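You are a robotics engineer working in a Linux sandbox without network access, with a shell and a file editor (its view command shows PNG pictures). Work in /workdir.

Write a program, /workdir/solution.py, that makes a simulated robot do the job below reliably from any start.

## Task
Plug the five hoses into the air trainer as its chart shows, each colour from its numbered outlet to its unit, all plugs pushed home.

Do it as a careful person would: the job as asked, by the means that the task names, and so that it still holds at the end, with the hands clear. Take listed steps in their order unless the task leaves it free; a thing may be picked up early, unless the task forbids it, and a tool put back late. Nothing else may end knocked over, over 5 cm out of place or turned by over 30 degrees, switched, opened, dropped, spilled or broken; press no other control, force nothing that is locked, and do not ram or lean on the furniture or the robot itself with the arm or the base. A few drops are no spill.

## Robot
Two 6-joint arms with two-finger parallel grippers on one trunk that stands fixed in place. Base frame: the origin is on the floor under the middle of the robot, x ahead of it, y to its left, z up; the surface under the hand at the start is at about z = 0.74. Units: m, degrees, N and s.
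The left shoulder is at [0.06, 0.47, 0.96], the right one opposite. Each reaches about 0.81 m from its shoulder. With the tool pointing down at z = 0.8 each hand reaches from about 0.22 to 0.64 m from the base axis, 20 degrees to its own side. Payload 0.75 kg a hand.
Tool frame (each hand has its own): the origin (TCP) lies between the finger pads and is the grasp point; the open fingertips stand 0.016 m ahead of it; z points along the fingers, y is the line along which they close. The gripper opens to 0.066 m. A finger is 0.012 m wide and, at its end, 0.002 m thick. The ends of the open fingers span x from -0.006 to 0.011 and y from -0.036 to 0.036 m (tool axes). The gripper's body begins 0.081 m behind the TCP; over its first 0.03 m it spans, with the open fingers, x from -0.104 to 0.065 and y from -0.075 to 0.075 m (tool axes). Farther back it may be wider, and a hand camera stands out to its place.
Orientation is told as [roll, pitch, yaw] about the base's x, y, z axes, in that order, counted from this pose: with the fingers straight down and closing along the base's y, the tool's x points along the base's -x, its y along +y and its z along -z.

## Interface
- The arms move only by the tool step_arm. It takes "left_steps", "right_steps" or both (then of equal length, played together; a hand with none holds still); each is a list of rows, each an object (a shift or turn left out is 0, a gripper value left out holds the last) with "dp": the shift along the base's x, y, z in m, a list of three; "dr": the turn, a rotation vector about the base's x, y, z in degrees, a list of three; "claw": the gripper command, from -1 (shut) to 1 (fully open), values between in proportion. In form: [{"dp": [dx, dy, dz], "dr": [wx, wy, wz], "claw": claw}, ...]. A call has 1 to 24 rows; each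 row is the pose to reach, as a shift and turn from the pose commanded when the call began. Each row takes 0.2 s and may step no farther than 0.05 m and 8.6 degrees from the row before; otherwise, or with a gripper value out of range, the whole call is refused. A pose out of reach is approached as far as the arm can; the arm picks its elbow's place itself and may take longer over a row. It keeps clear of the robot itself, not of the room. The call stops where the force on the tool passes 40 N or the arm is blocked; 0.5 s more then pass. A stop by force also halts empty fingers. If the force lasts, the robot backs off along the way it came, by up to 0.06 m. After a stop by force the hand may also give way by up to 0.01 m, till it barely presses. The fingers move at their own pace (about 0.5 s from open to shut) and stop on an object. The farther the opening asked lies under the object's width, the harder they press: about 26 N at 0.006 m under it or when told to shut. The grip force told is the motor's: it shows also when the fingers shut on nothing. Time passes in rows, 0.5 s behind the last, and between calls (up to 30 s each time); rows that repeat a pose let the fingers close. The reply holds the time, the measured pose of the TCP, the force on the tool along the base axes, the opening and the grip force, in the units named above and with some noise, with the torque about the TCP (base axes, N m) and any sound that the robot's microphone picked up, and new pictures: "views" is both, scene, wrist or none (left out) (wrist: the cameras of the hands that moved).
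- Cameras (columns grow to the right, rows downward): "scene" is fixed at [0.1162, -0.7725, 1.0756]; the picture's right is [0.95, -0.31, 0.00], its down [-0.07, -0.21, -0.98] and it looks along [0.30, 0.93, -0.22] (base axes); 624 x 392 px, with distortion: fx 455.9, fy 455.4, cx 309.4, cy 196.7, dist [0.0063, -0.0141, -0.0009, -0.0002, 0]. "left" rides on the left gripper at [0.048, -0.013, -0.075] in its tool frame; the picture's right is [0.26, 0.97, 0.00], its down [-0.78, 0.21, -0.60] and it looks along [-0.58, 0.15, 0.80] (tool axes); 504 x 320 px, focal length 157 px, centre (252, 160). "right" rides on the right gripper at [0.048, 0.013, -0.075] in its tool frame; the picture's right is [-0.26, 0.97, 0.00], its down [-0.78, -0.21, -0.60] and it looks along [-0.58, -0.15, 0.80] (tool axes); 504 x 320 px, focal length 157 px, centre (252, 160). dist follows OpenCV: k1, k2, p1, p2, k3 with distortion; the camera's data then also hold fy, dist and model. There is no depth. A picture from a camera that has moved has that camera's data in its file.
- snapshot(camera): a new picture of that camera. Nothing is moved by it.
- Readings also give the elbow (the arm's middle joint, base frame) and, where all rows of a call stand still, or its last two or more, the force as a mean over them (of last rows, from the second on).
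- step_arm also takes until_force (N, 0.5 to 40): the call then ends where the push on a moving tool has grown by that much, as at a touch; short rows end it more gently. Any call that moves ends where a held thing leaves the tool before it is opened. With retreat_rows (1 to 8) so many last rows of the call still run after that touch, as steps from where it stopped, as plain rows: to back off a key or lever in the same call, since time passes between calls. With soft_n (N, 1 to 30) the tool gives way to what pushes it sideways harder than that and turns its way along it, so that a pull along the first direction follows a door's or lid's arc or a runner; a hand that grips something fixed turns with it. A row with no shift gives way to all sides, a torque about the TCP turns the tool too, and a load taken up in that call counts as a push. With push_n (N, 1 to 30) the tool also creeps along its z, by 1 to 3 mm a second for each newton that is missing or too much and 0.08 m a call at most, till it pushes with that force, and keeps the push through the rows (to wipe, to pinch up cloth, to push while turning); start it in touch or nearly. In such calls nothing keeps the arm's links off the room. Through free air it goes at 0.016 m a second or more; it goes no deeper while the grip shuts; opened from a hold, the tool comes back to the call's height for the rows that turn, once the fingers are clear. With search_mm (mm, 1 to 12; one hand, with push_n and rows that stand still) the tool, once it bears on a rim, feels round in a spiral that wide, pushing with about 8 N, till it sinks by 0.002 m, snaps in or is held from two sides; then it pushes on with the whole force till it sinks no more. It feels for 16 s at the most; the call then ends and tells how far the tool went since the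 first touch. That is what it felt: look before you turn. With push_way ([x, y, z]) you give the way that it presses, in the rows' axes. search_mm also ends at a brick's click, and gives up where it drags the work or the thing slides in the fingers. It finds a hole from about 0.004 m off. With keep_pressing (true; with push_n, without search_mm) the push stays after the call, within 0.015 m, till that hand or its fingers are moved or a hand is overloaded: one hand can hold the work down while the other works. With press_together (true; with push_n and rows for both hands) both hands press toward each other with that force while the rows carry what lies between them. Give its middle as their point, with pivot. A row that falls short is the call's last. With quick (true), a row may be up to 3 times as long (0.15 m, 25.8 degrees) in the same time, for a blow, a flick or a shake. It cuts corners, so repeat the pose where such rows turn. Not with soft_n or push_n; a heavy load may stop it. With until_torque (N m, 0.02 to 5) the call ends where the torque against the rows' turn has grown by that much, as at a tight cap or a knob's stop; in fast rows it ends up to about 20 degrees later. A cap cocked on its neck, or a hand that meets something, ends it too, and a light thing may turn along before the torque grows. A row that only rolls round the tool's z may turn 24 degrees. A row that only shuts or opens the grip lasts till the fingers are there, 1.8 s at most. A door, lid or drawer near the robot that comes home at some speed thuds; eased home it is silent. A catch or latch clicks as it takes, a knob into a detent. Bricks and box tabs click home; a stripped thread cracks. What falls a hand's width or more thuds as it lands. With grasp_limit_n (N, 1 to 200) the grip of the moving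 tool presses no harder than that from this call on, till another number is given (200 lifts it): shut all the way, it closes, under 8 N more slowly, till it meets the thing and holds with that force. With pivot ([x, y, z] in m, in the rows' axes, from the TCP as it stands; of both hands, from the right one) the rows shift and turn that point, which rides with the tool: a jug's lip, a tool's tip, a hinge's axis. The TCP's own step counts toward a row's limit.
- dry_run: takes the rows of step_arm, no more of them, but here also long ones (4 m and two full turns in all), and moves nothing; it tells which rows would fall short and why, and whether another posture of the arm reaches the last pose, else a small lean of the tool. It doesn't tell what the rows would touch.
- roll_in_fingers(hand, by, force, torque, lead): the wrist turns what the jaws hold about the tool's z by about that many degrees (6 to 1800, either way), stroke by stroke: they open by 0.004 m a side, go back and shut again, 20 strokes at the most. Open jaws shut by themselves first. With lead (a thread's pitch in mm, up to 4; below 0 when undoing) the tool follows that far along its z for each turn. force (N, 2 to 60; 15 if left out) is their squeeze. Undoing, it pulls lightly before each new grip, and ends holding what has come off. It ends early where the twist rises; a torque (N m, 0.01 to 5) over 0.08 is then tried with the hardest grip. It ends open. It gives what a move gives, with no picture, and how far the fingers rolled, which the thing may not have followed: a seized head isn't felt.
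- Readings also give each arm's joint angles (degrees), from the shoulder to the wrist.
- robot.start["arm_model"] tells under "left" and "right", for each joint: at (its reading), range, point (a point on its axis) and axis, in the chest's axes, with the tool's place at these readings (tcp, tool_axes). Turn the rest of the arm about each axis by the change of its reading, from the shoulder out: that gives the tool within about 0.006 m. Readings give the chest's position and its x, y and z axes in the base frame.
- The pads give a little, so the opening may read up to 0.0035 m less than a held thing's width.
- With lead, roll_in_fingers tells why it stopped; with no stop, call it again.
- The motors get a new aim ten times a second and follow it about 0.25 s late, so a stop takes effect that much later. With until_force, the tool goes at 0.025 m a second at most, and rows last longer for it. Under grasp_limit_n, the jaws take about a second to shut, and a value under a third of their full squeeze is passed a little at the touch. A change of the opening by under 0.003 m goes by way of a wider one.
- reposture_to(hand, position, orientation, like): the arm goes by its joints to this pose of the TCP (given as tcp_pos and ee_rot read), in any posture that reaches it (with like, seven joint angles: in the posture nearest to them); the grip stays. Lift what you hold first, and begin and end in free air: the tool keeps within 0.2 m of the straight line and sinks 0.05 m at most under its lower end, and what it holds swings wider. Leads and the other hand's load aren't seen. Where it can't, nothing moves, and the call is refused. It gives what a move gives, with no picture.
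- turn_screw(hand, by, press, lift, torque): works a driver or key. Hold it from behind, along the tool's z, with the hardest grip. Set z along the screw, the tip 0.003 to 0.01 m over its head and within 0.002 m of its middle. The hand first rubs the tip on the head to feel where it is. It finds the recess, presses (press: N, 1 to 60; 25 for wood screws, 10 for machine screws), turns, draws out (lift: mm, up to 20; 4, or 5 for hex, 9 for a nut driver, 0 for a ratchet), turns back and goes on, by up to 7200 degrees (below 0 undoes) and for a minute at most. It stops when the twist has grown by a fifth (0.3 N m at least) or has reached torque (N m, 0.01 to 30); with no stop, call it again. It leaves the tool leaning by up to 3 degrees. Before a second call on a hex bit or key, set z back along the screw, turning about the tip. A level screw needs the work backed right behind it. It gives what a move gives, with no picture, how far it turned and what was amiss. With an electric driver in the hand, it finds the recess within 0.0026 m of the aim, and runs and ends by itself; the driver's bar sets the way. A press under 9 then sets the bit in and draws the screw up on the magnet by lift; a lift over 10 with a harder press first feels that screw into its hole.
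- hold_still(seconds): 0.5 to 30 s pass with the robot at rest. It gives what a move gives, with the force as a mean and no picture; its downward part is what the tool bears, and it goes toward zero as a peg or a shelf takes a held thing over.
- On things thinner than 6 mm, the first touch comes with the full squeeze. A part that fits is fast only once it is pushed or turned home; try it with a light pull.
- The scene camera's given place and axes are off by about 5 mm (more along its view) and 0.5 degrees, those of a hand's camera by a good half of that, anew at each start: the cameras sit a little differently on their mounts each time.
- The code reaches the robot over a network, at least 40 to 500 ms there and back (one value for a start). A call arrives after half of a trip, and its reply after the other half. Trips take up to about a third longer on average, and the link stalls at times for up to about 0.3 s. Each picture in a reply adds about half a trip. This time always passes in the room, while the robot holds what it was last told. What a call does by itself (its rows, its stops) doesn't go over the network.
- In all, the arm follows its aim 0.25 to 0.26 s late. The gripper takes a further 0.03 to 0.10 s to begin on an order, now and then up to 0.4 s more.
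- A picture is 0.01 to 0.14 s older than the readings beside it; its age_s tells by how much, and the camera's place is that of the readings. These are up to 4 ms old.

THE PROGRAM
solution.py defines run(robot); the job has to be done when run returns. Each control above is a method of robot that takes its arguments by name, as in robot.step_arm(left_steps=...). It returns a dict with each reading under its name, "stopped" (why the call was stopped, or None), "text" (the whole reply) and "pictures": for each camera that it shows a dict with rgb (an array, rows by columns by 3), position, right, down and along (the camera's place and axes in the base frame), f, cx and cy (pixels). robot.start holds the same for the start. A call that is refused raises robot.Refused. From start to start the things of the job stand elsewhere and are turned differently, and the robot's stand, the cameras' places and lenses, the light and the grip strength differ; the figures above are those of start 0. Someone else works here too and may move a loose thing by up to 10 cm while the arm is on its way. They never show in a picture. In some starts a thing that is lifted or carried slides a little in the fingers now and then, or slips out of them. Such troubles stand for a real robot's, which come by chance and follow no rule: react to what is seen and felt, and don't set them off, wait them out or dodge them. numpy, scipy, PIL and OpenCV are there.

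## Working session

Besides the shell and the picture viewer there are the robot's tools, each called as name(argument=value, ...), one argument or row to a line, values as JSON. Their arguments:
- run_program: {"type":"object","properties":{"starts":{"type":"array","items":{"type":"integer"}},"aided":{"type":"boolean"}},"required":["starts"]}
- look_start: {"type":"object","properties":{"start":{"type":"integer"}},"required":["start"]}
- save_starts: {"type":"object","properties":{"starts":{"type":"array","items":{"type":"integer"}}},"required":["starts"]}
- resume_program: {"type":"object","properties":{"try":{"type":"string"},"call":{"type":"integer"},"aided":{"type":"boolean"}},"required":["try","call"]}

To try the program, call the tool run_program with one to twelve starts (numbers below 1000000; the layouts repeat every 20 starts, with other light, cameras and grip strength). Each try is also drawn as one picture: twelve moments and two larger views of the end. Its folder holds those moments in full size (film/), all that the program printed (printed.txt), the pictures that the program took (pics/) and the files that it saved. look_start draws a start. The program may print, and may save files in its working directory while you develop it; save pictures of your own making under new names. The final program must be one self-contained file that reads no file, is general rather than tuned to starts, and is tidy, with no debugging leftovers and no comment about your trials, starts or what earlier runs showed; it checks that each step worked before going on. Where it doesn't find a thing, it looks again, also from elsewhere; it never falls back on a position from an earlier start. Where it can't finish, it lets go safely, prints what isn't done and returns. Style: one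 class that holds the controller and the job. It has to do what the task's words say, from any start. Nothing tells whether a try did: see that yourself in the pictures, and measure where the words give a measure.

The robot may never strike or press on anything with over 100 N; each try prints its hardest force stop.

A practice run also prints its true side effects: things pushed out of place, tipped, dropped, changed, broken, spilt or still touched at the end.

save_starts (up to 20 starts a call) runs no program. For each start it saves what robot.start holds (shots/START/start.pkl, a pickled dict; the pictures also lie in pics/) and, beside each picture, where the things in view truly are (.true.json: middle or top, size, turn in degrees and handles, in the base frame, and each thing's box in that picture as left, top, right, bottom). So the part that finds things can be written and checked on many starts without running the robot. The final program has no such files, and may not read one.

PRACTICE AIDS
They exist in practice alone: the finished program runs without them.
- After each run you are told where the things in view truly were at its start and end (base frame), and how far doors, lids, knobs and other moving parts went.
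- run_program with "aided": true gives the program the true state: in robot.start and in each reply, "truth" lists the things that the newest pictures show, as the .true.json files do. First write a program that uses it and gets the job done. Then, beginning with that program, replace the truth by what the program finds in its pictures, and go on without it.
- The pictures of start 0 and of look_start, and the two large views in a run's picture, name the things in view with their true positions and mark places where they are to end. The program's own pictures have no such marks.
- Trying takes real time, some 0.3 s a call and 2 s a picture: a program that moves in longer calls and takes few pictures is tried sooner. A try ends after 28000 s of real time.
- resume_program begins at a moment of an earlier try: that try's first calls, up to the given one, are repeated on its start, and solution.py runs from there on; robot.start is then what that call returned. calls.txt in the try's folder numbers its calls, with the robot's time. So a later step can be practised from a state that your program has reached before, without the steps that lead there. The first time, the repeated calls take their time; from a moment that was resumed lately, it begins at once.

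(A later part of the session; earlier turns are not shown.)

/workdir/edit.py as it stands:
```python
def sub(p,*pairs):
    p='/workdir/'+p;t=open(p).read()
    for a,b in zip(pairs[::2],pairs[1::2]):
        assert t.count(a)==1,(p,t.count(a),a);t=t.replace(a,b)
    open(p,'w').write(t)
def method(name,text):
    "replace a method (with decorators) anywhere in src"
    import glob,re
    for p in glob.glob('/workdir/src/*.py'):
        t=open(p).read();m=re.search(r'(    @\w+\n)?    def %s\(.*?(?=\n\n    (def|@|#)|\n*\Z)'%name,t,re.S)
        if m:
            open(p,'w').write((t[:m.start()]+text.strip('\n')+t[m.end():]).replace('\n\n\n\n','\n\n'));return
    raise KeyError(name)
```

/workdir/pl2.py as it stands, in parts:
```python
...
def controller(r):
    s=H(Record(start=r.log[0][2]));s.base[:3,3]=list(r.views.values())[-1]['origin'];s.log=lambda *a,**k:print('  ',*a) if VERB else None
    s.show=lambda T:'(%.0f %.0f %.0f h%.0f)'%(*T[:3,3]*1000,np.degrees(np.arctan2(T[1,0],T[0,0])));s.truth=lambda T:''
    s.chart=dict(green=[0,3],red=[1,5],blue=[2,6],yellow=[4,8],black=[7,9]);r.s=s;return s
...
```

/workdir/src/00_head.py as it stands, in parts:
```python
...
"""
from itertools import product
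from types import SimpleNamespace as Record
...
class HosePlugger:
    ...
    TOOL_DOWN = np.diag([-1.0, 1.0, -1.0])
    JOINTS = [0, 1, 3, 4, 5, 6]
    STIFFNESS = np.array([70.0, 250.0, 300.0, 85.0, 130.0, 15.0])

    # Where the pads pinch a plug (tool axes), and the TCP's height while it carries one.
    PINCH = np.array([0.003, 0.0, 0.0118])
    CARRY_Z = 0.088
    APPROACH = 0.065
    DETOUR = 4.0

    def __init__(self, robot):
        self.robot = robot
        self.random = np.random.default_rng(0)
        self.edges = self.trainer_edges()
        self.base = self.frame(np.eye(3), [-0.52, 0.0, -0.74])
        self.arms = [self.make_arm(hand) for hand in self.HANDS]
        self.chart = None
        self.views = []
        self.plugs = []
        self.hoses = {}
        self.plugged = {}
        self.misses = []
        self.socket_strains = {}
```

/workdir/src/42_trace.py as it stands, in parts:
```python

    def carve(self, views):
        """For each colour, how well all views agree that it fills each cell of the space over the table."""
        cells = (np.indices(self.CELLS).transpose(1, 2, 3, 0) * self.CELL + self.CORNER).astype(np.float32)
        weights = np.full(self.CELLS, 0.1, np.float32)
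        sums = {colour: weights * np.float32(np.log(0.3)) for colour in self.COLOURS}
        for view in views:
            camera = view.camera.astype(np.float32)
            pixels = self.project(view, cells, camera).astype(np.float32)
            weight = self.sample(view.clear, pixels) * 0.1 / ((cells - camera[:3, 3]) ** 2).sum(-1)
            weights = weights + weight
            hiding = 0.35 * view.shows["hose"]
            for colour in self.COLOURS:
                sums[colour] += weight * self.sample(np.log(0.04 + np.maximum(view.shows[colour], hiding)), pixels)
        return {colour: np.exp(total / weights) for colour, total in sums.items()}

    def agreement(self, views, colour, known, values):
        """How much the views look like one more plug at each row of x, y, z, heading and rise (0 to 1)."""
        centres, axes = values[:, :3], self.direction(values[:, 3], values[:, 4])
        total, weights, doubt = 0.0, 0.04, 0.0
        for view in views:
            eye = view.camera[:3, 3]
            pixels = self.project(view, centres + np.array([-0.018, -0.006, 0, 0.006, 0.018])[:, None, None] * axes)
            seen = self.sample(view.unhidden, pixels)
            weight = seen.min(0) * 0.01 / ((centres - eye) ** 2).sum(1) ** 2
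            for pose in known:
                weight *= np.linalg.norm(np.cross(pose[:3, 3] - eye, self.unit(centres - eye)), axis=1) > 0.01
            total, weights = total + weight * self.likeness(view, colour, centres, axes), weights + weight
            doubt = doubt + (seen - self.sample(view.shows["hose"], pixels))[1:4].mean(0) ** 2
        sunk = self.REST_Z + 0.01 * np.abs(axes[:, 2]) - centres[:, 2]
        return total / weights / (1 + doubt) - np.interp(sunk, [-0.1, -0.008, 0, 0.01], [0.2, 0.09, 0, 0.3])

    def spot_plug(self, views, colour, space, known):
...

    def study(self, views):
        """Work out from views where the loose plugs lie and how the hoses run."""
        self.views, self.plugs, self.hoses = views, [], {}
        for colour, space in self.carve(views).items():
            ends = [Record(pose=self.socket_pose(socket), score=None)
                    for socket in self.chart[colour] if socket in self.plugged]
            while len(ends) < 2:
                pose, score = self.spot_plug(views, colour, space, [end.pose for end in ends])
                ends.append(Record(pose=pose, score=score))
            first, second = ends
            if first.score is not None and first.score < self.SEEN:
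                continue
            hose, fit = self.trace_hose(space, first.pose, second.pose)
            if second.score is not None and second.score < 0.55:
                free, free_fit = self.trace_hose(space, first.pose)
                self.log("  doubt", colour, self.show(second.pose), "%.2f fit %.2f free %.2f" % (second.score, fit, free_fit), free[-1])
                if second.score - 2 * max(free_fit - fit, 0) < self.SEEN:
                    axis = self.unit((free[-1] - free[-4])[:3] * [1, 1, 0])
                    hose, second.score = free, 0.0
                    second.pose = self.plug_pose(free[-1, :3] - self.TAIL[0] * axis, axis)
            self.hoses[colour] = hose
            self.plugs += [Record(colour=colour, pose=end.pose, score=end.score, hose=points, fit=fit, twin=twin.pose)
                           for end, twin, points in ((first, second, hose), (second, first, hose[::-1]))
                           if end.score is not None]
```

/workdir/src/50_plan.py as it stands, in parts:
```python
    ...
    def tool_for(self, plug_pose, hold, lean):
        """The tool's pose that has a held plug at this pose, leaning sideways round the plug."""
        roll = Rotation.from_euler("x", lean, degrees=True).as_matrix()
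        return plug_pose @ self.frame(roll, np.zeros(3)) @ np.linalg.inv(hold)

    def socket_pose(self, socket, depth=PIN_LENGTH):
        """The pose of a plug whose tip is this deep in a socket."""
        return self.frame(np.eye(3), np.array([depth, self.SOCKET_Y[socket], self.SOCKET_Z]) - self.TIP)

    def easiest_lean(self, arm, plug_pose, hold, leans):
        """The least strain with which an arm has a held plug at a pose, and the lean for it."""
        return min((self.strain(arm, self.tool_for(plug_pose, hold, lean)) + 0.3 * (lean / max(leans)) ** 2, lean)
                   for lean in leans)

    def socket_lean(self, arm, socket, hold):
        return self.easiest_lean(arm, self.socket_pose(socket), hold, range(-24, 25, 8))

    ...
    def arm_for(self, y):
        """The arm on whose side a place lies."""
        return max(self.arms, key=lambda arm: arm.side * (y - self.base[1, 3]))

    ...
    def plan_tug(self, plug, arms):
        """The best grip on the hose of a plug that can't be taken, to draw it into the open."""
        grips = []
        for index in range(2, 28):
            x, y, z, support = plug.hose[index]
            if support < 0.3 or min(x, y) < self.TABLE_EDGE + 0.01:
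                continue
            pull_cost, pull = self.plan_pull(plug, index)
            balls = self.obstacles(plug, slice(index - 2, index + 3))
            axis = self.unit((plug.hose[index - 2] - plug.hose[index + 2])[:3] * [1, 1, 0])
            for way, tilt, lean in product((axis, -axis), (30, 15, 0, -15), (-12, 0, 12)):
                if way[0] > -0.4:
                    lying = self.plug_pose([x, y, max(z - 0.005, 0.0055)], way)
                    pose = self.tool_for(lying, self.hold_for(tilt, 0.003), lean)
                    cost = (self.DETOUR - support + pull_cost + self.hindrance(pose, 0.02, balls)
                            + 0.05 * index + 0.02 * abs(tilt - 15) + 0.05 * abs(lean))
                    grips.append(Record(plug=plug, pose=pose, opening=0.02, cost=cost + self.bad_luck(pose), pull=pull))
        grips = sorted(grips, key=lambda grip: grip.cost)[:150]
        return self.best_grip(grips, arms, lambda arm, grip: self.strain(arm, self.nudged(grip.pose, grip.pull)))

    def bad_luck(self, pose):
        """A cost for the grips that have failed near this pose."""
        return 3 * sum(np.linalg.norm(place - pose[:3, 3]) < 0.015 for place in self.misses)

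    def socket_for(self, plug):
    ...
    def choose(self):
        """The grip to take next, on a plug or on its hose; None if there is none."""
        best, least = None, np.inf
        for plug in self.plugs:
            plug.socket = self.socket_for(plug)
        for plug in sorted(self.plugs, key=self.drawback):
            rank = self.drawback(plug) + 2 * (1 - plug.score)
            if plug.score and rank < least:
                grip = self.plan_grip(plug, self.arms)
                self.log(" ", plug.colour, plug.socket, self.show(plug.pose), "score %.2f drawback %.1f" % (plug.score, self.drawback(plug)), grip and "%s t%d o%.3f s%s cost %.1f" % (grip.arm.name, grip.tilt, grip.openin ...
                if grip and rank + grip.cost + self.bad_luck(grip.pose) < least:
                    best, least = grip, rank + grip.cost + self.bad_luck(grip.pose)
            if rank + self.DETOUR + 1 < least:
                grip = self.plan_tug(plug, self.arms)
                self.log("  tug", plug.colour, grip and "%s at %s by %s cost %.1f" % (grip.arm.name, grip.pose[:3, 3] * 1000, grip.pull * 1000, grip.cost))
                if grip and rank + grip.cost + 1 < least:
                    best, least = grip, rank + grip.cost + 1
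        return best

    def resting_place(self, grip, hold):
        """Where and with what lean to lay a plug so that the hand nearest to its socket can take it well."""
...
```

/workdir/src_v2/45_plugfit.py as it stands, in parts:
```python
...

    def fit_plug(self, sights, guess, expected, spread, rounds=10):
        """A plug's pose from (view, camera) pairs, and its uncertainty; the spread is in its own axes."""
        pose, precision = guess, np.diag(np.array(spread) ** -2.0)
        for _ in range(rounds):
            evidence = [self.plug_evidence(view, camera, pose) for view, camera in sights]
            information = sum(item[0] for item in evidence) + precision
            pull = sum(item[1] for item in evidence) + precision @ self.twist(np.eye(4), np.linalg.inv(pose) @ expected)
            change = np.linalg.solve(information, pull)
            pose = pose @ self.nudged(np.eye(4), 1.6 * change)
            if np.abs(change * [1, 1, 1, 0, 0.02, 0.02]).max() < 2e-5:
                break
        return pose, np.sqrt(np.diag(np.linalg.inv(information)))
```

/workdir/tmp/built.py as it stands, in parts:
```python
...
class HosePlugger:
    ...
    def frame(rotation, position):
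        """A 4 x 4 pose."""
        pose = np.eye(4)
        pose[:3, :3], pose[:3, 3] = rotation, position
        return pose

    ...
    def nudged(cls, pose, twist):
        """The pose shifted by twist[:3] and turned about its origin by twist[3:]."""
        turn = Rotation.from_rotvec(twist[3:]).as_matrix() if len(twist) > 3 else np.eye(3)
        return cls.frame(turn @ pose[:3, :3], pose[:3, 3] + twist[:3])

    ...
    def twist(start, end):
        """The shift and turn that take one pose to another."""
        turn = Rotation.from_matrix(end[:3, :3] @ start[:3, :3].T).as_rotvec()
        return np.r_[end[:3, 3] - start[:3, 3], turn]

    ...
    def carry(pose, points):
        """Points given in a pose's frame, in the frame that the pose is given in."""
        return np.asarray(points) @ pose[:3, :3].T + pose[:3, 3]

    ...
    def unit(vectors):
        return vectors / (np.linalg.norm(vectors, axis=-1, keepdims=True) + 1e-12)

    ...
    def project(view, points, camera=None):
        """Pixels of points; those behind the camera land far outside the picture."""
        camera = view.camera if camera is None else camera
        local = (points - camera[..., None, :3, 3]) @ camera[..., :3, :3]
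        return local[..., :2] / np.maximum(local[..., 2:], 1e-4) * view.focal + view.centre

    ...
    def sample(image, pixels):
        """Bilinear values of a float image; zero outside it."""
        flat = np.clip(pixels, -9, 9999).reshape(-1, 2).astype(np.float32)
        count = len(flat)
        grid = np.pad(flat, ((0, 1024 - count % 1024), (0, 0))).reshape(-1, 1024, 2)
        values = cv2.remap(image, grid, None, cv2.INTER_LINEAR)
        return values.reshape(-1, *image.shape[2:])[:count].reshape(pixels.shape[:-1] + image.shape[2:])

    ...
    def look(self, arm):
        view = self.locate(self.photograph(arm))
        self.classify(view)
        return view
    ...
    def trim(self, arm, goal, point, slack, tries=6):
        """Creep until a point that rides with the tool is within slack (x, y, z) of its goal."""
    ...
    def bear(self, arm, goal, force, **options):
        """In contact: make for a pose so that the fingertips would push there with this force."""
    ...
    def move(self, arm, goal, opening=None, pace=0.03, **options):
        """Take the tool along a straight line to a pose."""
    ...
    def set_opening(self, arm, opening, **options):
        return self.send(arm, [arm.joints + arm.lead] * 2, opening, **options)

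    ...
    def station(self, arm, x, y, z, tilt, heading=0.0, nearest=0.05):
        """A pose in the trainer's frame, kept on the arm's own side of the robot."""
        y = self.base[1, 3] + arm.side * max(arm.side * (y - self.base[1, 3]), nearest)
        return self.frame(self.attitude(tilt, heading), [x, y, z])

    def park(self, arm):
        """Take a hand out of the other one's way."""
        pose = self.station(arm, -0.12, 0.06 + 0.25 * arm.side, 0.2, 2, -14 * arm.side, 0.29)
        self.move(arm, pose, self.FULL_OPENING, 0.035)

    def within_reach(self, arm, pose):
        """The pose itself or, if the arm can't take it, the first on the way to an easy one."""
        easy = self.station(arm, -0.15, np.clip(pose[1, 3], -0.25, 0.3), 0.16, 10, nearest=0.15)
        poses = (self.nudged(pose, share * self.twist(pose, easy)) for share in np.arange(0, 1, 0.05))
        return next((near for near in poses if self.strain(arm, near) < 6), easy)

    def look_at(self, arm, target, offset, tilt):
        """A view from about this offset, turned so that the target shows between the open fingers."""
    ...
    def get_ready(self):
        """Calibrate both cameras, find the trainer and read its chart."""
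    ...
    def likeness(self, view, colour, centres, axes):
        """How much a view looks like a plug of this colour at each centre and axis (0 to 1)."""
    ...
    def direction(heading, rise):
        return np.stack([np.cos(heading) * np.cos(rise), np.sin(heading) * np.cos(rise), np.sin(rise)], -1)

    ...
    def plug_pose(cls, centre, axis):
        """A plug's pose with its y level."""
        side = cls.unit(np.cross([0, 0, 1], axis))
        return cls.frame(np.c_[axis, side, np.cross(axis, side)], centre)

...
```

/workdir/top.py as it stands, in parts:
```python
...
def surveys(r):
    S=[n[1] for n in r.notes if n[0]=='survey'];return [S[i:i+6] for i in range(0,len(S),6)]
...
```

View /workdir/tmp/m.png

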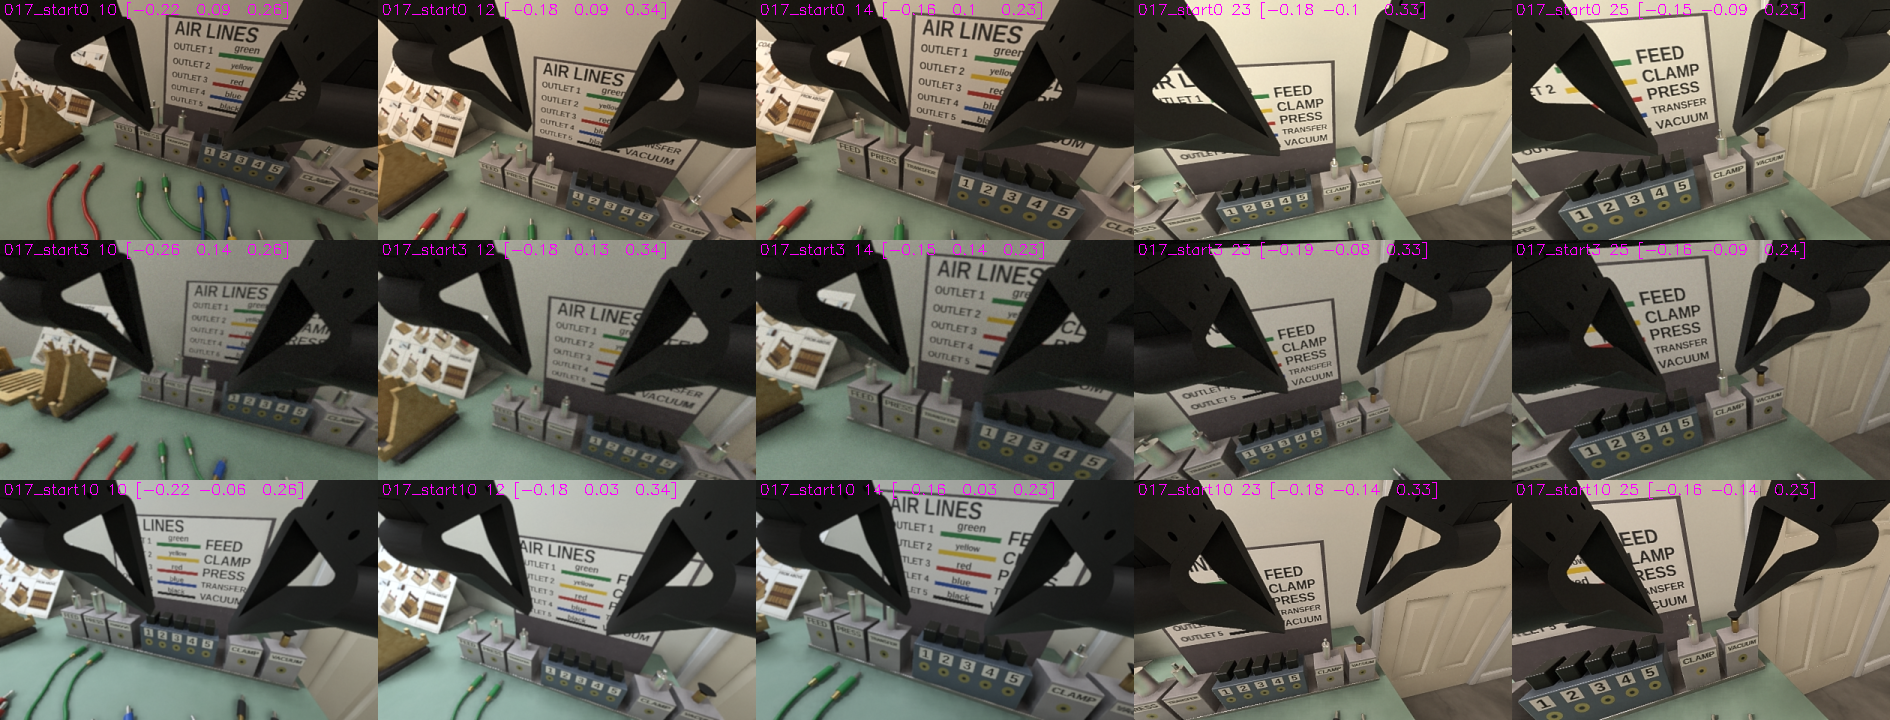

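```bash
cd /workdir; cat > src/60_job.py <<'E'

    # ------------------------------------------------------------------ looking

    def survey(self, first, rise=0.0):
        """Look over the table with both hands, this one first."""
        views = []
        for arm in sorted(self.arms, key=lambda arm: arm is not first):
            for x, y, tilt in ((-0.085, 0.11, 5), (-0.16, 0.08, -3)):
                pose = self.station(arm, x, 0.04 + (y + 2 * rise) * arm.side, 0.19 + rise, tilt, -14 * arm.side, 0.09)
                self.move(arm, pose, self.FULL_OPENING, 0.035)
                views.append(self.look(arm))
            self.park(arm)
            views.append(self.look(arm))
        self.study(views)
        self.log("survey", self.plugged, len(self.plugs), views=self.views, plugs=self.plugs)

    def seek(self, place):
        """Look from several sides at a place where a plug may be hidden."""
        arm = self.arm_for(place[1])
        target = np.clip(place, [-0.2, -0.33, 0], [-0.02, 0.36, 0])
        views = [self.look_at(arm, target, [back, aside * arm.side, 0.1], tilt)
                 for back, aside, tilt in ((-0.07, -0.02, 25), (-0.02, 0.02, 5), (-0.05, 0.07, 20))]
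        self.park(arm)
        self.study(self.views + views)
        self.log("seek", place, views=views, plugs=self.plugs)

    def look_again(self, grip):
        """Look from close by at what is to be taken, and plan the grip on it anew."""
        arm, old = grip.arm, grip.plug
        above = self.backed(grip.pose, self.APPROACH)
        self.move(arm, self.within_reach(arm, self.raised(above, 0.13)), 0.05)
        self.move(arm, self.within_reach(arm, self.raised(above, 0.085)))
        view = self.look(arm)
        self.study(self.views + [view], [old.colour])
        plug = min((plug for plug in self.plugs if plug.colour == old.colour),
                   key=lambda plug: np.linalg.norm((plug.pose - old.pose)[:3, 3]), default=None)
        if plug is None or grip.pull is None and (
                not plug.score or np.linalg.norm((plug.pose - old.pose)[:3, 3]) > 0.015):
            raise RuntimeError(f"the {old.colour} plug isn't where it was seen")
        plug.socket = old.socket
        if grip.pull is None:
            self.log("again", self.show(plug.pose), "%.2f" % plug.score)
            self.refine(plug)
            self.log("refined", self.show(plug.pose), self.truth(plug.pose), view=view, pose=plug.pose)
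        new = (self.plan_grip if grip.pull is None else self.plan_tug)(plug, [arm])
        if new is None:
            raise RuntimeError(f"the fingers have no room at the {plug.colour} plug")
        self.log("  grip", getattr(new, "tilt", 0), new.opening, getattr(new, "socket", new.pull), "cost %.1f" % new.cost, new.pose[:3, 3] * 1000)
        return new

    def refine(self, plug):
        """Fit a lying plug's outline in the nearest views that show it well."""
        centre, axis = plug.pose[None, :3, 3], plug.pose[None, :3, 0]
        views = [view for view in self.views if self.likeness(view, plug.colour, centre, axis)[0] > 0.45]
        views = sorted(views, key=lambda view: np.linalg.norm(view.camera[:3, 3] - centre))[:4]
        pose = self.fit_plug([(view, view.camera) for view in views], plug.pose,
                             [0.003, 0.003, 0.002, 0.001, 0.1, 0.15])
        plug.pose = self.plug_pose(pose[:3, 3], pose[:3, 0])

    def measure_hold(self, arm, hold):
        """See how the plug lies in the fingers."""
        view = self.look(arm)
        seen = self.fit_plug([(view, arm.mount)], hold, [0.001, 0.0004, 0.0004, 0.001, 0.05, 0.02])
        self.log("hold", arm.opening, self.show(view.tool @ hold), self.show(view.tool @ seen), self.truth(view.tool @ seen), view=view, pose=view.tool @ seen)
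        return seen

    def measure_hold_at_face(self, arm, hold):
        """The same while the pin stands on the trainer's face, which tells how far off it is."""
        view = self.look(arm)
        seen = self.fit_plug([(view, arm.mount)], hold, [0.003, 0.0006, 0.002, 0.001, 0.2, 0.05], 20)
        tip, eye = self.carry(view.tool @ seen, self.TIP), view.camera[:3, 3]
        shift = (tip - eye) * np.clip(0.0005 - tip[0], -0.004, 0.006) / (tip[0] - eye[0])
        seen = self.nudged(seen, shift @ view.tool[:3, :3])
        self.log("face", arm.opening, self.show(view.tool @ hold), shift * 1000, self.show(view.tool @ seen), self.truth(view.tool @ seen), view=view, pose=view.tool @ seen)
        return seen

    def seat_depth(self, socket, colour):
        """See how deep a plug of this colour sits in a socket; None if there is none."""
        arm, home = self.arm_for(self.SOCKET_Y[socket]), self.socket_pose(socket)
        centres = home[:3, 3] - np.arange(0, 0.0135, 0.001)[:, None] * home[:3, 0]
        for offset, tilt in (([-0.013, 0, 0.042], 10), ([-0.02, 0.03 * arm.side, 0.06], 15)):
            view = self.look_at(arm, home[:3, 3], offset, tilt)
            alike = self.likeness(view, colour, centres, np.tile(home[:3, 0], (len(centres), 1)))
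            if view.located and alike.max() > self.SEEN:
                pose = self.fit_plug([(view, view.camera)], self.frame(np.eye(3), centres[alike.argmax()]),
                                     [0.005, 0.001, 0.0002, 0.001, 0.01, 0.03], 20)
                self.log("seat", socket, colour, "%.2f" % alike.max(), self.show(pose), self.truth(pose), view=view, pose=pose)
                return self.carry(pose, self.TIP)[0]
        self.log("seat", socket, colour, "EMPTY %.2f" % alike.max(), view=view, pose=home)
        return None

    # ----------------------------------------------------------------- handling

    def raised(self, pose, height):
        """The pose straight above another with the TCP at least this high."""
        return self.nudged(pose, np.array([0, 0, max(height - pose[2, 3], 0)]))

    def backed(self, pose, distance):
        """A pose drawn back along the fingers."""
        return self.nudged(pose, -distance * pose[:3, 2])

    def close_in(self, arm, pose, opening, approach):
        """Bring the open fingers down round something, along their own direction."""
        above, near = self.within_reach(arm, self.backed(pose, approach)), self.backed(pose, 0.016)
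        if np.linalg.norm((above - self.tool(arm))[:2, 3]) > 0.01:
            self.move(arm, self.within_reach(arm, self.raised(above, 0.085)), opening)
        self.move(arm, above, opening)
        self.move(arm, near, pace=0.012, until_force=25)
        self.trim(arm, near, self.PINCH, [0.0012, 0.0012, 0.003], 3)
        dip = abs(pose[2, 1]) * (opening / 2 - 0.006)
        self.move(arm, self.backed(pose, dip), pace=0.005)
        if dip > 0.001:
            self.move(arm, pose, opening - 0.007 if opening < 0.021 else 0.018)
        self.log("  at", self.twist(pose, self.tool(arm))[:3] * 1000, arm.force)
        self.trim(arm, pose, self.PINCH, [0.004, 0.004, 0.0013], 2)
        self.log("  at", self.twist(pose, self.tool(arm))[:3] * 1000, arm.force)

    def check_grip(self, arm, least=0.011):
        if not least < arm.opening < 0.0155:
            raise RuntimeError(f"the fingers stand {arm.opening:.4f} m apart, so they have no firm hold of a plug")

    def pick_up(self, grip):
        """Take a plug off the table and return its pose in the tool's frame."""
        arm, pose, lying = grip.arm, grip.pose, grip.plug.pose
        self.close_in(arm, pose, grip.opening, self.APPROACH)
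        self.set_opening(arm, 0, grasp_limit_n=200)
        self.log("  closed", arm.opening)
        self.check_grip(arm, self.FIRM)
        hold = np.linalg.inv(self.tool(arm)) @ self.raised(lying, self.REST_Z)
        hold = self.frame(Rotation.from_euler("y", np.arctan2(-hold[2, 0], hold[0, 0])).as_matrix(),
                          hold[:3, 3] * [1, 0, 1])
        back = np.array([min(-0.085 - pose[0, 3], -0.012), 0, 0]) - 0.012 * lying[:3, 0] * (pose[0, 3] > -0.17)
        for goal in (self.nudged(pose, [0, 0, 0.012] - 0.012 * lying[:3, 0]),
                     self.raised(self.nudged(pose, back), 0.04), self.raised(self.nudged(pose, back), self.CARRY_Z)):
            self.move(arm, self.within_reach(arm, goal), pace=0.012)
        self.check_grip(arm)
        return hold

    def tug(self, grip):
        """Take a hose lightly and draw its plug out to where it can be taken."""
        arm = grip.arm
        self.close_in(arm, grip.pose, grip.opening, self.APPROACH)
        self.set_opening(arm, 0, grasp_limit_n=12)
        self.log("  closed", arm.opening)
        if not 0.0025 < arm.opening < 0.011:
            raise RuntimeError(f"the fingers stand {arm.opening:.4f} m apart, so they don't hold a hose")
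        lifted = self.nudged(grip.pose, np.array([0, 0, 0.006]))
        self.move(arm, lifted)
        self.move(arm, self.nudged(lifted, grip.pull), pace=0.008, until_force=22)
        self.move(arm, self.nudged(lifted, grip.pull + [0, 0, 0.022 - lifted[2, 3]]), pace=0.008)
        self.let_go(arm)

    def push_home(self, arm, aim, tip, most=23):
        """Push ever harder straight into the socket; return whether the pin went in."""
        for force in range(1, most + 1, 2):
            miss = self.carry(self.tool(arm), tip) - self.carry(aim, tip)
            depth = miss[0]
            if force > 11 and depth < 0.004 or force > 7 and depth < 0.001:
                return False
            if force <= 7 and depth > 0.0015:
                aim = self.nudged(aim, miss * [0, 0.6, 0.3])
            goal = self.nudged(aim, np.array([np.clip(depth + 0.0015, 0.001, self.PIN_LENGTH + 0.004), 0, 0]))
            reply = self.bear(arm, goal, [force, 0, 0])
            self.log("    push", force, self.carry(self.tool(arm), tip) * 1000, arm.force, arm.opening, "snap" in reply["text"], reply["stopped"] or "")
            self.check_grip(arm)
            if "heard: snap" in reply["text"]:
                self.bear(arm, self.nudged(self.tool(arm), np.array([0.0005, 0, 0])), [force + 1, 0, 0])
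                break
            if arm.opening < self.FIRM - 0.0003:
                return depth > 0.004
        return True

    def draw_back(self, arm, aim, tip):
        """Ease the push off and draw the pin clear of the socket."""
        for force in (0, -3, -6, -9, -12, -15):
            depth = self.carry(self.tool(arm), tip)[0]
            if force and depth < 0.001:
                break
            self.bear(arm, self.nudged(aim, np.array([depth - 0.003, 0, 0])), [force, 0, 0])
        self.bear(arm, self.nudged(aim, np.array([-0.008, 0, 0])), [0, 0, 0])

    def plug_in(self, grip, hold):
        """Carry a held plug to its socket and push it in; return whether it went in."""
        arm, socket = grip.arm, grip.socket
        strain, lean = self.socket_lean(arm, socket, hold)
        if strain > 6:
            return False

        def aim(depth):
            return self.tool_for(self.socket_pose(socket, depth), hold, lean)

        self.move(arm, self.within_reach(arm, self.raised(aim(-0.05), self.CARRY_Z)), pace=0.018)
        self.move(arm, self.within_reach(arm, self.raised(aim(-0.016), self.CARRY_Z - 0.01)), pace=0.015)
        self.move(arm, aim(-0.011), pace=0.01)
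        self.check_grip(arm)
        hold = self.measure_hold(arm, hold)
        for _ in range(3):
            if arm.opening < self.FIRM or self.strain(arm, aim(self.PIN_LENGTH)) > 9:
                break
            tip = self.carry(hold, self.TIP)
            self.move(arm, aim(-0.005), pace=0.005)
            self.trim(arm, aim(-0.002), tip, [0.0012, 0.0007, 0.0007])
            self.log("  aimed", lean, (self.carry(self.tool(arm), tip) - self.carry(aim(0), tip)) * 1000, arm.force)
            at_face = aim(0)
            self.unchecked[socket] = grip.plug.colour
            if self.push_home(arm, at_face, tip):
                self.bear(arm, self.tool(arm), [2, 0, 0])
                self.let_go(arm)
                return True
            self.bear(arm, self.tool(arm), [3, 0, 0])
            hold = self.measure_hold_at_face(arm, hold)
            self.draw_back(arm, at_face, tip)
        return False

    def push_again(self, socket, depth):
        """Take hold of a plug that stands out of its socket and push it home."""
        pose = self.socket_pose(socket, depth)
        (strain, lean), arm, hold = min(
            ((self.easiest_lean(arm, pose, hold, range(-24, 25, 8)), arm, hold)
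             for arm in [self.arm_for(pose[1, 3])] for hold in map(self.hold_for, (33, 26, 20))),
            key=lambda way: way[0][0])
        self.close_in(arm, self.tool_for(pose, hold, lean), 0.024, 0.03)
        self.set_opening(arm, 0, grasp_limit_n=200)
        self.check_grip(arm)
        tool, tip = self.tool(arm), self.carry(hold, self.TIP)
        self.push_home(arm, self.nudged(tool, self.carry(tool, tip) * [-1, 0, 0]), tip, 19)
        self.bear(arm, self.tool(arm), [2, 0, 0])
        self.let_go(arm)

    def secure(self, socket, colour):
        """Look at a socket and push its plug till it is seen to be home; return whether it is."""
        for slack in (0.0009, 0.0014, 0.002):
            depth = self.seat_depth(socket, colour)
            if depth is None:
                self.plugged.pop(socket, None)
                return False
            self.plugged[socket] = colour
            if depth > self.PIN_LENGTH - slack:
                return True
            self.log("PUSH AGAIN", socket, depth)
            self.push_again(socket, depth)
        return False

    def lay_down(self, grip, hold):
        """Lay a held plug where it can be taken better."""
        arm = grip.arm
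        here = self.tool(arm)
        here = self.nudged(here, np.array([min(-0.06 - here[0, 3], 0), 0, 0]))
        self.move(arm, self.within_reach(arm, self.raised(here, self.CARRY_Z)), pace=0.012)
        place, lean = self.resting_place(grip, hold)
        self.log("lay", self.show(place), lean)
        pose = self.nudged(self.tool_for(place, hold, lean), np.array([0, 0, 0.004]))
        self.move(arm, self.within_reach(arm, self.raised(pose, self.CARRY_Z)), pace=0.018)
        self.move(arm, pose, pace=0.012)
        self.let_go(arm)

    def let_go(self, arm):
        """Open the fingers a little and draw them up, clear of plugs and hoses."""
        self.set_opening(arm, max(arm.opening + 0.005, 0.023))
        pose = self.tool(arm)
        if pose[2, 3] > 0.04:
            pose = self.nudged(pose, 0.02 * self.unit(-pose[:3, 2] * [0.3, 1, 1]))
        else:
            pose = self.backed(pose, self.APPROACH)
        self.move(arm, self.within_reach(arm, pose), pace=0.008)
        self.move(arm, self.within_reach(arm, self.raised(self.nudged(pose, np.array([-0.01, 0, 0])), 0.1)))

    def recover(self, arm):
        """After a failed step, put down whatever the hand holds and raise it."""
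        pose = self.tool(arm)
        with suppress(*self.troubles):
            if 0.003 < arm.opening < 0.017 and pose[2, 3] > 0.035:
                pose = self.nudged(pose, np.array([min(-0.11 - pose[0, 3], 0), 0, 0]))
                for goal in (pose, self.nudged(pose, np.array([0, 0, 0.032 - pose[2, 3]]))):
                    self.move(arm, self.within_reach(arm, goal), pace=0.012)
        for _ in range(3):
            with suppress(*self.troubles):
                if self.tool(arm)[2, 3] < 0.09 or arm.opening < 0.017:
                    self.let_go(arm)

    # ------------------------------------------------------------------ the job

    def check_sockets(self):
        """Make sure of the sockets at which something may have changed."""
        for socket in sorted(self.unchecked):
            self.take_turn(self.arm_for(self.SOCKET_Y[socket]))
            self.home[socket] = self.secure(socket, self.unchecked[socket])
            del self.unchecked[socket]

    def take_turn(self, arm):
        """Make room for an arm by parking the one that worked last."""
        if arm is not self.working:
            self.park(self.working)
        self.working = arm

    def next_grip(self):
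        """Look, if need be also from elsewhere, till a plug or a hose can be taken; None if none can."""
        for rise in (0.0, 0.04, -0.02):
            self.survey(self.working, rise)
            for plug in [plug for plug in self.plugs if plug.score < 0.4]:
                self.seek(plug.pose[:3, 3])
            grip = self.choose()
            if grip:
                return grip
            self.misses.clear()
        return None

    def handle(self, grip):
        """Bring one plug into its socket, or a step nearer to it."""
        self.working = grip.arm
        self.log("TAKE", grip.plug.colour, grip.plug.socket, getattr(grip, "socket", "tug"), grip.arm.name)
        try:
            grip = self.look_again(grip)
            if grip.pull is not None:
                self.tug(grip)
                return
            hold = self.pick_up(grip)
        finally:
            self.misses.append((grip.plug.colour, grip.pose[:3, 3]))
        if grip.socket is None or not self.plug_in(grip, hold):
            self.lay_down(grip, hold)

    def work(self):
        """Plug in one plug after the other, and look at them all once more at the end."""
        for _ in range(self.ROUNDS):
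            try:
                self.check_sockets()
                if len(self.plugged) == len(self.SOCKET_Y):
                    self.unchecked = dict(self.plugged)
                    self.check_sockets()
                    if len(self.plugged) == len(self.SOCKET_Y):
                        return
                grip = self.next_grip()
                if grip is None:
                    return
                self.handle(grip)
            except self.troubles as trouble:
                self.log("TROUBLE", trouble)
                self.recover(self.working)

    def run(self):
        try:
            self.get_ready()
            self.work()
        except self.troubles as trouble:
            print(f"Not done: no hose is plugged in, because {trouble}.")
            return
        with suppress(*self.troubles):
            self.park(self.working)
        undone = [colour for colour, sockets in self.chart.items() if not all(map(self.home.get, sockets))]
        print(f"Not done: not home at both ends: {', '.join(undone)}." if undone else "All ten plugs are home.")
E
cat > tmp/e.py <<'E'
import sys;sys.path.insert(0,'/workdir')
from edit import *
sub('src/00_head.py','from itertools','from contextlib import suppress\nfrom itertools','''    DETOUR = 4.0
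''','''    DETOUR = 4.0
    FIRM = 0.01305
    ROUNDS = 24
''','''        self.misses = []
''','''        self.unchecked = {}
        self.home = {}
        self.misses = []
        self.working = self.arms[0]
        self.troubles = (RuntimeError, robot.Refused, np.linalg.LinAlgError)
''')
sub('src/50_plan.py','''    def bad_luck(self, pose):
        """A cost for the grips that have failed near this pose."""
        return 3 * sum(np.linalg.norm(place - pose[:3, 3]) < 0.015 for place in self.misses)
''','''    def bad_luck(self, plug, pose):
        """A cost for the grips that have already been tried on this hose near a pose."""
        return 3 * sum(colour == plug.colour and np.linalg.norm(place - pose[:3, 3]) < 0.015
                       for colour, place in self.misses)
''','self.bad_luck(pose), pull','self.bad_luck(plug, pose), pull','self.bad_luck(grip.pose) <','self.bad_luck(plug, grip.pose) <','self.bad_luck(grip.pose)\n','self.bad_luck(plug, grip.pose)\n')
sub('src/45_plugfit.py','''    def fit_plug(self, sights, guess, expected, spread, rounds=10):
        """A plug's pose from (view, camera) pairs, and its uncertainty; the spread is in its own axes."""
        pose, precision = guess,''','''    def fit_plug(self, sights, expected, spread, rounds=10):
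        """A plug's pose from (view, camera) pairs; the spread round the expected pose is in its own axes."""
        pose, precision = expected,''','''        return pose, np.sqrt(np.diag(np.linalg.inv(information)))

''','''        return pose
''')
sub('src/42_trace.py','''    def study(self, views):
''','''    def study(self, views, colours=COLOURS):
''','''        self.views, self.plugs, self.hoses = views, [], {}
        for colour, space in self.carve(views).items():
''','''        self.views, self.plugs = views, [plug for plug in self.plugs if plug.colour not in colours]
        for colour, space in self.carve(views, colours).items():
            self.hoses.pop(colour, None)
''','def carve(self, views):','def carve(self, views, colours):','np.log(0.3)) for colour in self.COLOURS}','np.log(0.3)) for colour in colours}','''            for colour in self.COLOURS:
                sums''','''            for colour in colours:
                sums''','''        return total / weights / (1 + doubt) - np.interp(sunk, [-0.1, -0.008, 0, 0.01], [0.2, 0.09, 0, 0.3])
''','''        in_trainer = centres[:, 0] + 0.024 * np.abs(axes[:, 0])
        return (total / weights / (1 + doubt) - np.interp(sunk, [-0.1, -0.008, 0, 0.01], [0.2, 0.09, 0, 0.3])
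                - 50 * np.maximum(in_trainer, 0))
''')
sub('pl2.py','Record(start=r.log[0][2])','Record(start=r.log[0][2],Refused=KeyError)')
E
python tmp/e.py; ./build.sh; V=1 python pl2.py 017 1:9999:34 8:9999:13 10:9999:01 19:9999:02 1:50 10:50 11:50
```

```text
     doubt black (-11 -186 72 h-65) 0.44 fit 0.19 free 0.36 [-0.03 -0.01  0.01  0.41]
     tug black right at [-97.06 -39.12  17.41] by [-38.27 -92.39   0.  ] cost 13.2
1:9999:34 2.2s 0.2s ('black', 9, 'right', 'cost 13.2', 'tug', '(-11 1 8 h18)')
     doubt green (-26 80 76 h30) 0.24 fit 0.26 free 0.35 [-0.07  0.08  0.09  0.  ]
     tug green left at [-46.66  82.39  95.18] by [-92.39  38.27   0.  ] cost 9.5
8:9999:13 2.0s 0.1s ('green', 0, 'left', 'cost 9.5', 'tug', '(-90 73 90 h-168)')
     green 3 (-32 202 14 h-47) score 0.85 drawback -10.0 None
     tug green left at [-114.31  220.83   17.3 ] by [-92.39  38.27   0.  ] cost 5.6
10:9999:01 1.8s 0.3s ('green', 3, 'left', 'cost 5.6', 'tug', '(-32 202 14 h-47)')
     green 3 (-19 261 12 h37) score 0.70 drawback -10.0 None
     tug green left at [-76.06 208.42  21.61] by [-38.27 -92.39   0.  ] cost 8.6
19:9999:02 1.8s 0.3s ('green', 3, 'left', 'cost 8.6', 'tug', '(-19 261 12 h37)')
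     winding red -0.0141 fit 0.57 -0.106 -2.8
     winding red 0.0141 fit 0.57 0.106 2.8
     winding green 0.0149 fit 0.32 0.107 3.5
     winding green -0.0149 fit 0.32 -0.107 -3.5
     winding blue 0.0153 fit 0.44 0.105 3.3
     winding blue -0.0153 fit 0.44 -0.105 -3.3
     winding yellow -0.0113 fit 0.35 -0.051 -3.8
     winding yellow 0.0113 fit 0.35 0.051 3.8
     winding black 0.0078 fit 0.33 -0.051 4.0
     winding black -0.0078 fit 0.33 0.051 -4.0
     black 7 (-124 -260 10 h107) score 0.64 drawback 1.5 right t26 o0.030 s7 cost 8.8
     tug black None
     green 0 (-109 207 9 h20) score 0.79 drawback 1.9 left t33 o0.030 s0 cost 0.4
     yellow 8 (-140 -60 8 h35) score 0.76 drawback 1.9 right t33 o0.025 s8 cost 0.6
     green 3 (-90 157 9 h22) score 0.65 drawback 1.9 left t26 o0.030 s3 cost 0.0
     yellow 4 (-139 -31 9 h15) score 0.71 drawback 2.0 left t20 o0.030 s4 cost 2.0
1:50 6.2s 0.3s ('green', 3, 'left', 'cost 0.0', 3, '(-90 157 9 h22)')
     winding red 0.0012 fit 0.56 -0.03 3.1
     winding red -0.0012 fit 0.56 0.03 -3.1
     winding green 0.0142 fit 0.17 0.108 2.9
     winding green -0.0142 fit 0.17 -0.108 -2.9
     winding blue -0.0141 fit 0.48 -0.099 -3.4
     winding blue 0.0141 fit 0.48 0.099 3.4
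     winding yellow -0.0155 fit 0.22 -0.073 -3.5
     winding yellow 0.0155 fit 0.22 0.073 3.5
     winding black -0.0126 fit 0.30 -0.108 -3.0
     winding black 0.0126 fit 0.30 0.108 3.0
     black 7 (-69 -147 8 h-13) score 0.75 drawback 3.4 left t26 o0.030 s7 cost 0.1
10:50 5.8s 0.1s ('black', 7, 'left', 'cost 0.1', 7, '(-69 -147 8 h-13)')
     winding red 0.0073 fit 0.51 0.091 3.4
     winding red -0.0073 fit 0.51 -0.091 -3.4
     winding green -0.0056 fit 0.36 0.034 -3.8
     winding green 0.0056 fit 0.36 -0.034 3.8
     winding blue -0.0149 fit 0.38 -0.108 -3.1
     winding blue 0.0149 fit 0.38 0.108 3.1
     winding yellow 0.0150 fit 0.19 0.108 3.3
     winding yellow -0.0150 fit 0.19 -0.108 -3.3
     winding black 0.0149 fit 0.43 0.107 3.4
     winding black -0.0149 fit 0.43 -0.107 -3.4
     black 7 (-72 -153 8 h29) score 0.72 drawback 1.9 right t26 o0.030 s7 cost 0.3
11:50 6.3s 0.1s ('black', 7, 'right', 'cost 0.3', 7, '(-72 -153 8 h29)')
```

View /workdir/tmp/m.png

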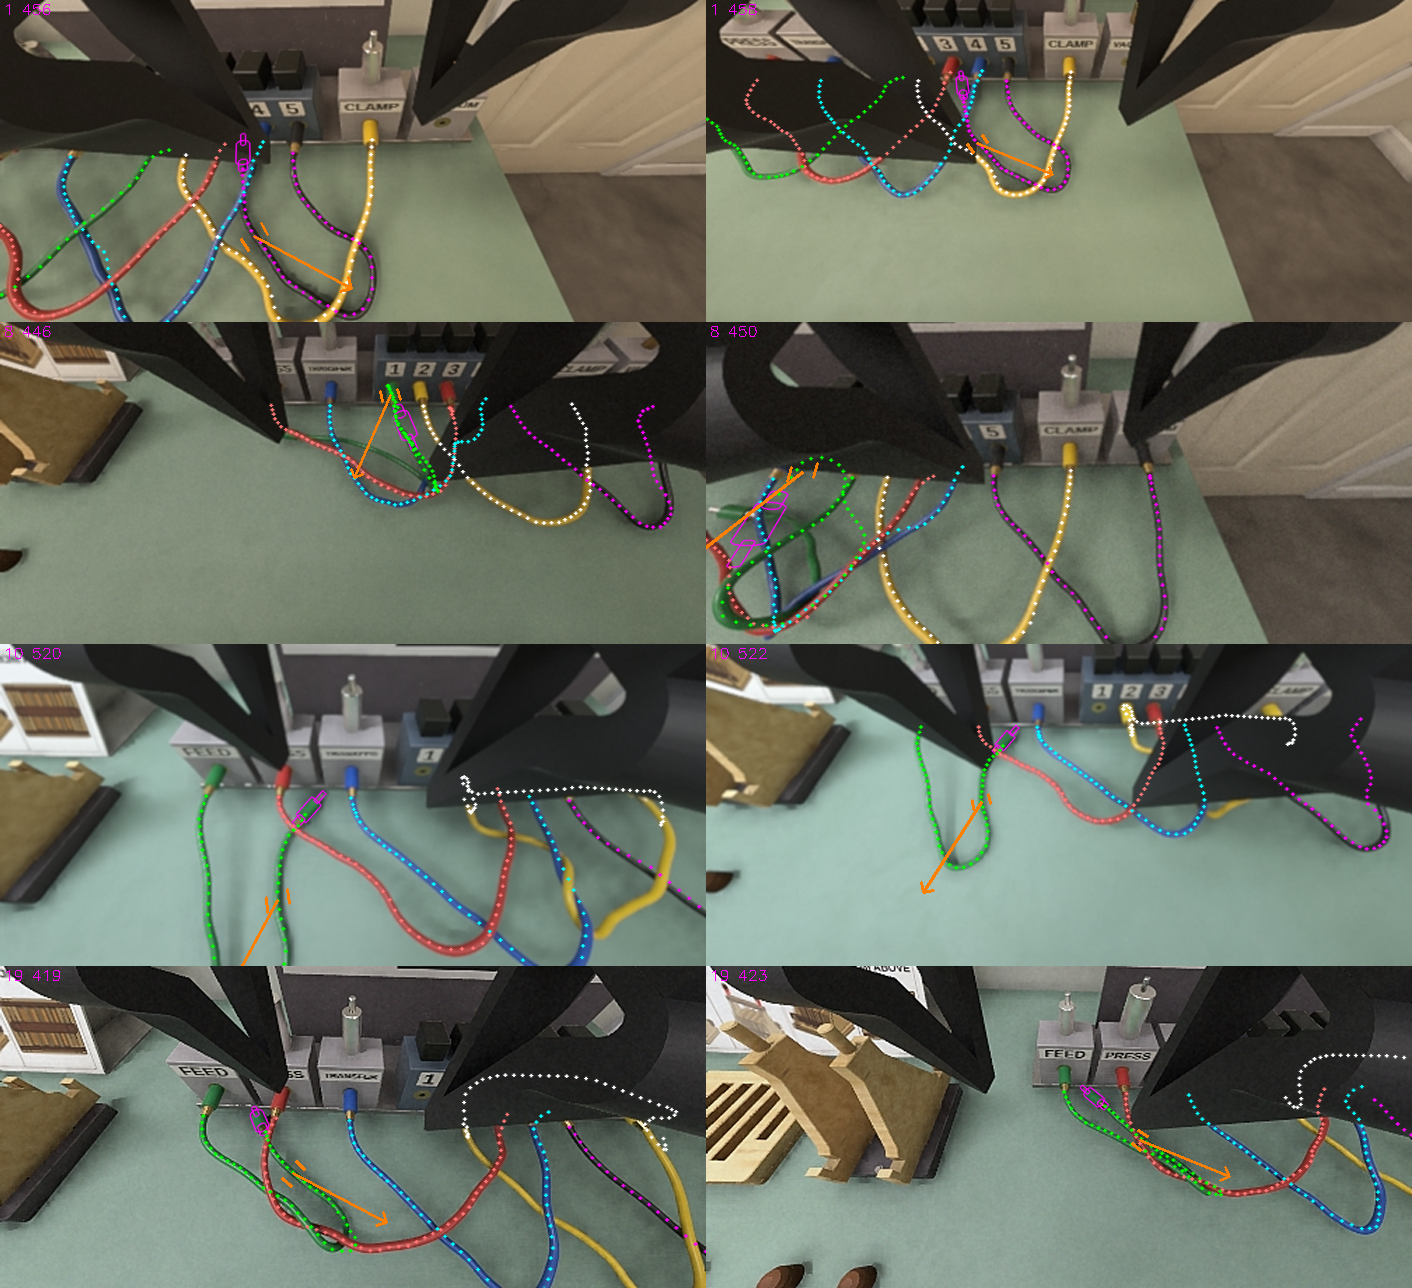

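```bash
cd /workdir; cat > cov2.py <<'E'
from pl2 import *
r=Run('017_start0');s=controller(r);I=surveys(r)[0];V={r.views[i]['hand']:r.view(i) for i in (I[0],I[3])}
P=np.mgrid[-.25:-.01:.023,-.29:.41:.025,.01:.05:.03].reshape(3,-1).T;Wt=np.where(P[:,0]>-.18,1,.35)*np.where((P[:,2]>.03)&(P[:,0]<-.14),0,1)
def poses(q):
    return [(a,s.station(a,x,.04+y*a.side,z,t,h*a.side,.29 if k==len(q)-1 else .05)) for a in s.arms for k,(x,y,z,t,h) in enumerate(q)]
def cost(q,full=False):
    out=[]
    for dx,dy in((0,0),(0,.15),(.05,-.05),(0,.1)):
        s.base[:3,3]=[-.5-dx,.053-dy,-.74];J=np.tile(np.eye(3)*.3,(len(P),1,1));n=0
        for a,T in poses(q):
            v=V[a.name];C=T@v.mount;vis=s.sample(v.clear,s.project(v,P,C));d=P-C[:3,3];r2=(d*d).sum(1);n=n+vis
            J+=(np.eye(3)-d[:,None]*d[:,:,None]/r2[:,None,None])*(vis/r2)[:,None,None]
            if full and s.strain(a,T)>1: return 99
        e=np.sqrt(np.trace(np.linalg.inv(J),axis1=1,axis2=2));out.append(np.sqrt((Wt*e**2).sum()/Wt.sum()))
    return np.mean(out)
print('old',cost([(-.085,.11,.19,5,-14),(-.16,.08,.19,-3,-14),(-.12,.25,.2,2,-14)]))
rng=np.random.default_rng(int(sys.argv[1]));n=int(sys.argv[1])
q=np.array([(-.085,.11,.19,15,-14),(-.16,.08,.19,3,-14),(-.12,.2,.2,12,-14),(-.12,.25,.2,2,-14)])[[0,1,2,3] if n==4 else [0,1,3]];c=cost(q,True);t0=time.time()
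while time.time()-t0<100:
    z=q+rng.normal(size=q.shape)*[.02,.03,.02,5,8]*(rng.random(q.shape)<.25)*rng.choice([.4,1,2.5]);z=np.clip(z,[-.22,0,.13,-15,-45],[-.05,.33,.26,35,45])
    if cost(z)<c and cost(z,True)<c: q,c=z,cost(z)
print(n,c);print(q.round(3))
E
python cov2.py 3 > tmp/a.txt & sleep 3; python cov2.py 4; wait; cat tmp/a.txt
```

```text
old 0.6944365303029565
4 0.36683163316829015
[[ -0.085   0.035   0.144   5.202  -5.38 ]
 [ -0.22    0.097   0.185  16.745 -15.812]
 [ -0.22    0.261   0.13   35.     -6.258]
 [ -0.14    0.324   0.13  -14.648 -45.   ]]
old 0.6944365303029565
3 0.4393023036435205
[[ -0.109   0.145   0.161  33.368 -28.029]
 [ -0.162   0.056   0.184  -1.453 -14.733]
 [ -0.218   0.327   0.168  35.    -40.533]]
```

```bash
cd /workdir; python - <<'E'
from edit import *
sub('cov2.py','''J=np.tile(np.eye(3)*.3,(len(P),1,1));n=0
        for a,T in poses(q):''','''J=np.tile(np.eye(3)*.3,(len(P),1,1));n=0
        for k,(a,T) in enumerate(poses(q)):''','n=n+vis','vis=vis*OCC[len(out),k]*(-d[:,2]/r2**.5)','def poses(q)','OCC=np.random.default_rng(0).random((4,8,len(P)))>.15\ndef poses(q)',
'z=np.clip(z,[-.22,0,.13,-15,-45],[-.05,.33,.26,35,45])','z=np.clip(z,[-.21,0,.15,-10,-30],[-.05,.28,.26,30,30]);z[-1,2]=max(z[-1,2],.19)','n=int(sys.argv[1])','n=4')
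E
python cov2.py 3 > tmp/a.txt & sleep 3; python cov2.py 4; wait; cat tmp/a.txt
```

```text
old 1.0030870880402456
4 0.6017435546465
[[ -0.096   0.027   0.218   8.815 -15.553]
 [ -0.21    0.145   0.173  21.827 -30.   ]
 [ -0.155   0.28    0.174  30.    -20.164]
 [ -0.109   0.076   0.26  -10.    -15.169]]
old 1.0030870880402456
4 0.6019254499963799
[[ -0.084   0.085   0.231  12.365 -21.941]
 [ -0.21    0.057   0.212  12.892 -14.101]
 [ -0.127   0.28    0.157  30.    -24.688]
 [ -0.153   0.28    0.243  -2.376 -21.671]]
```

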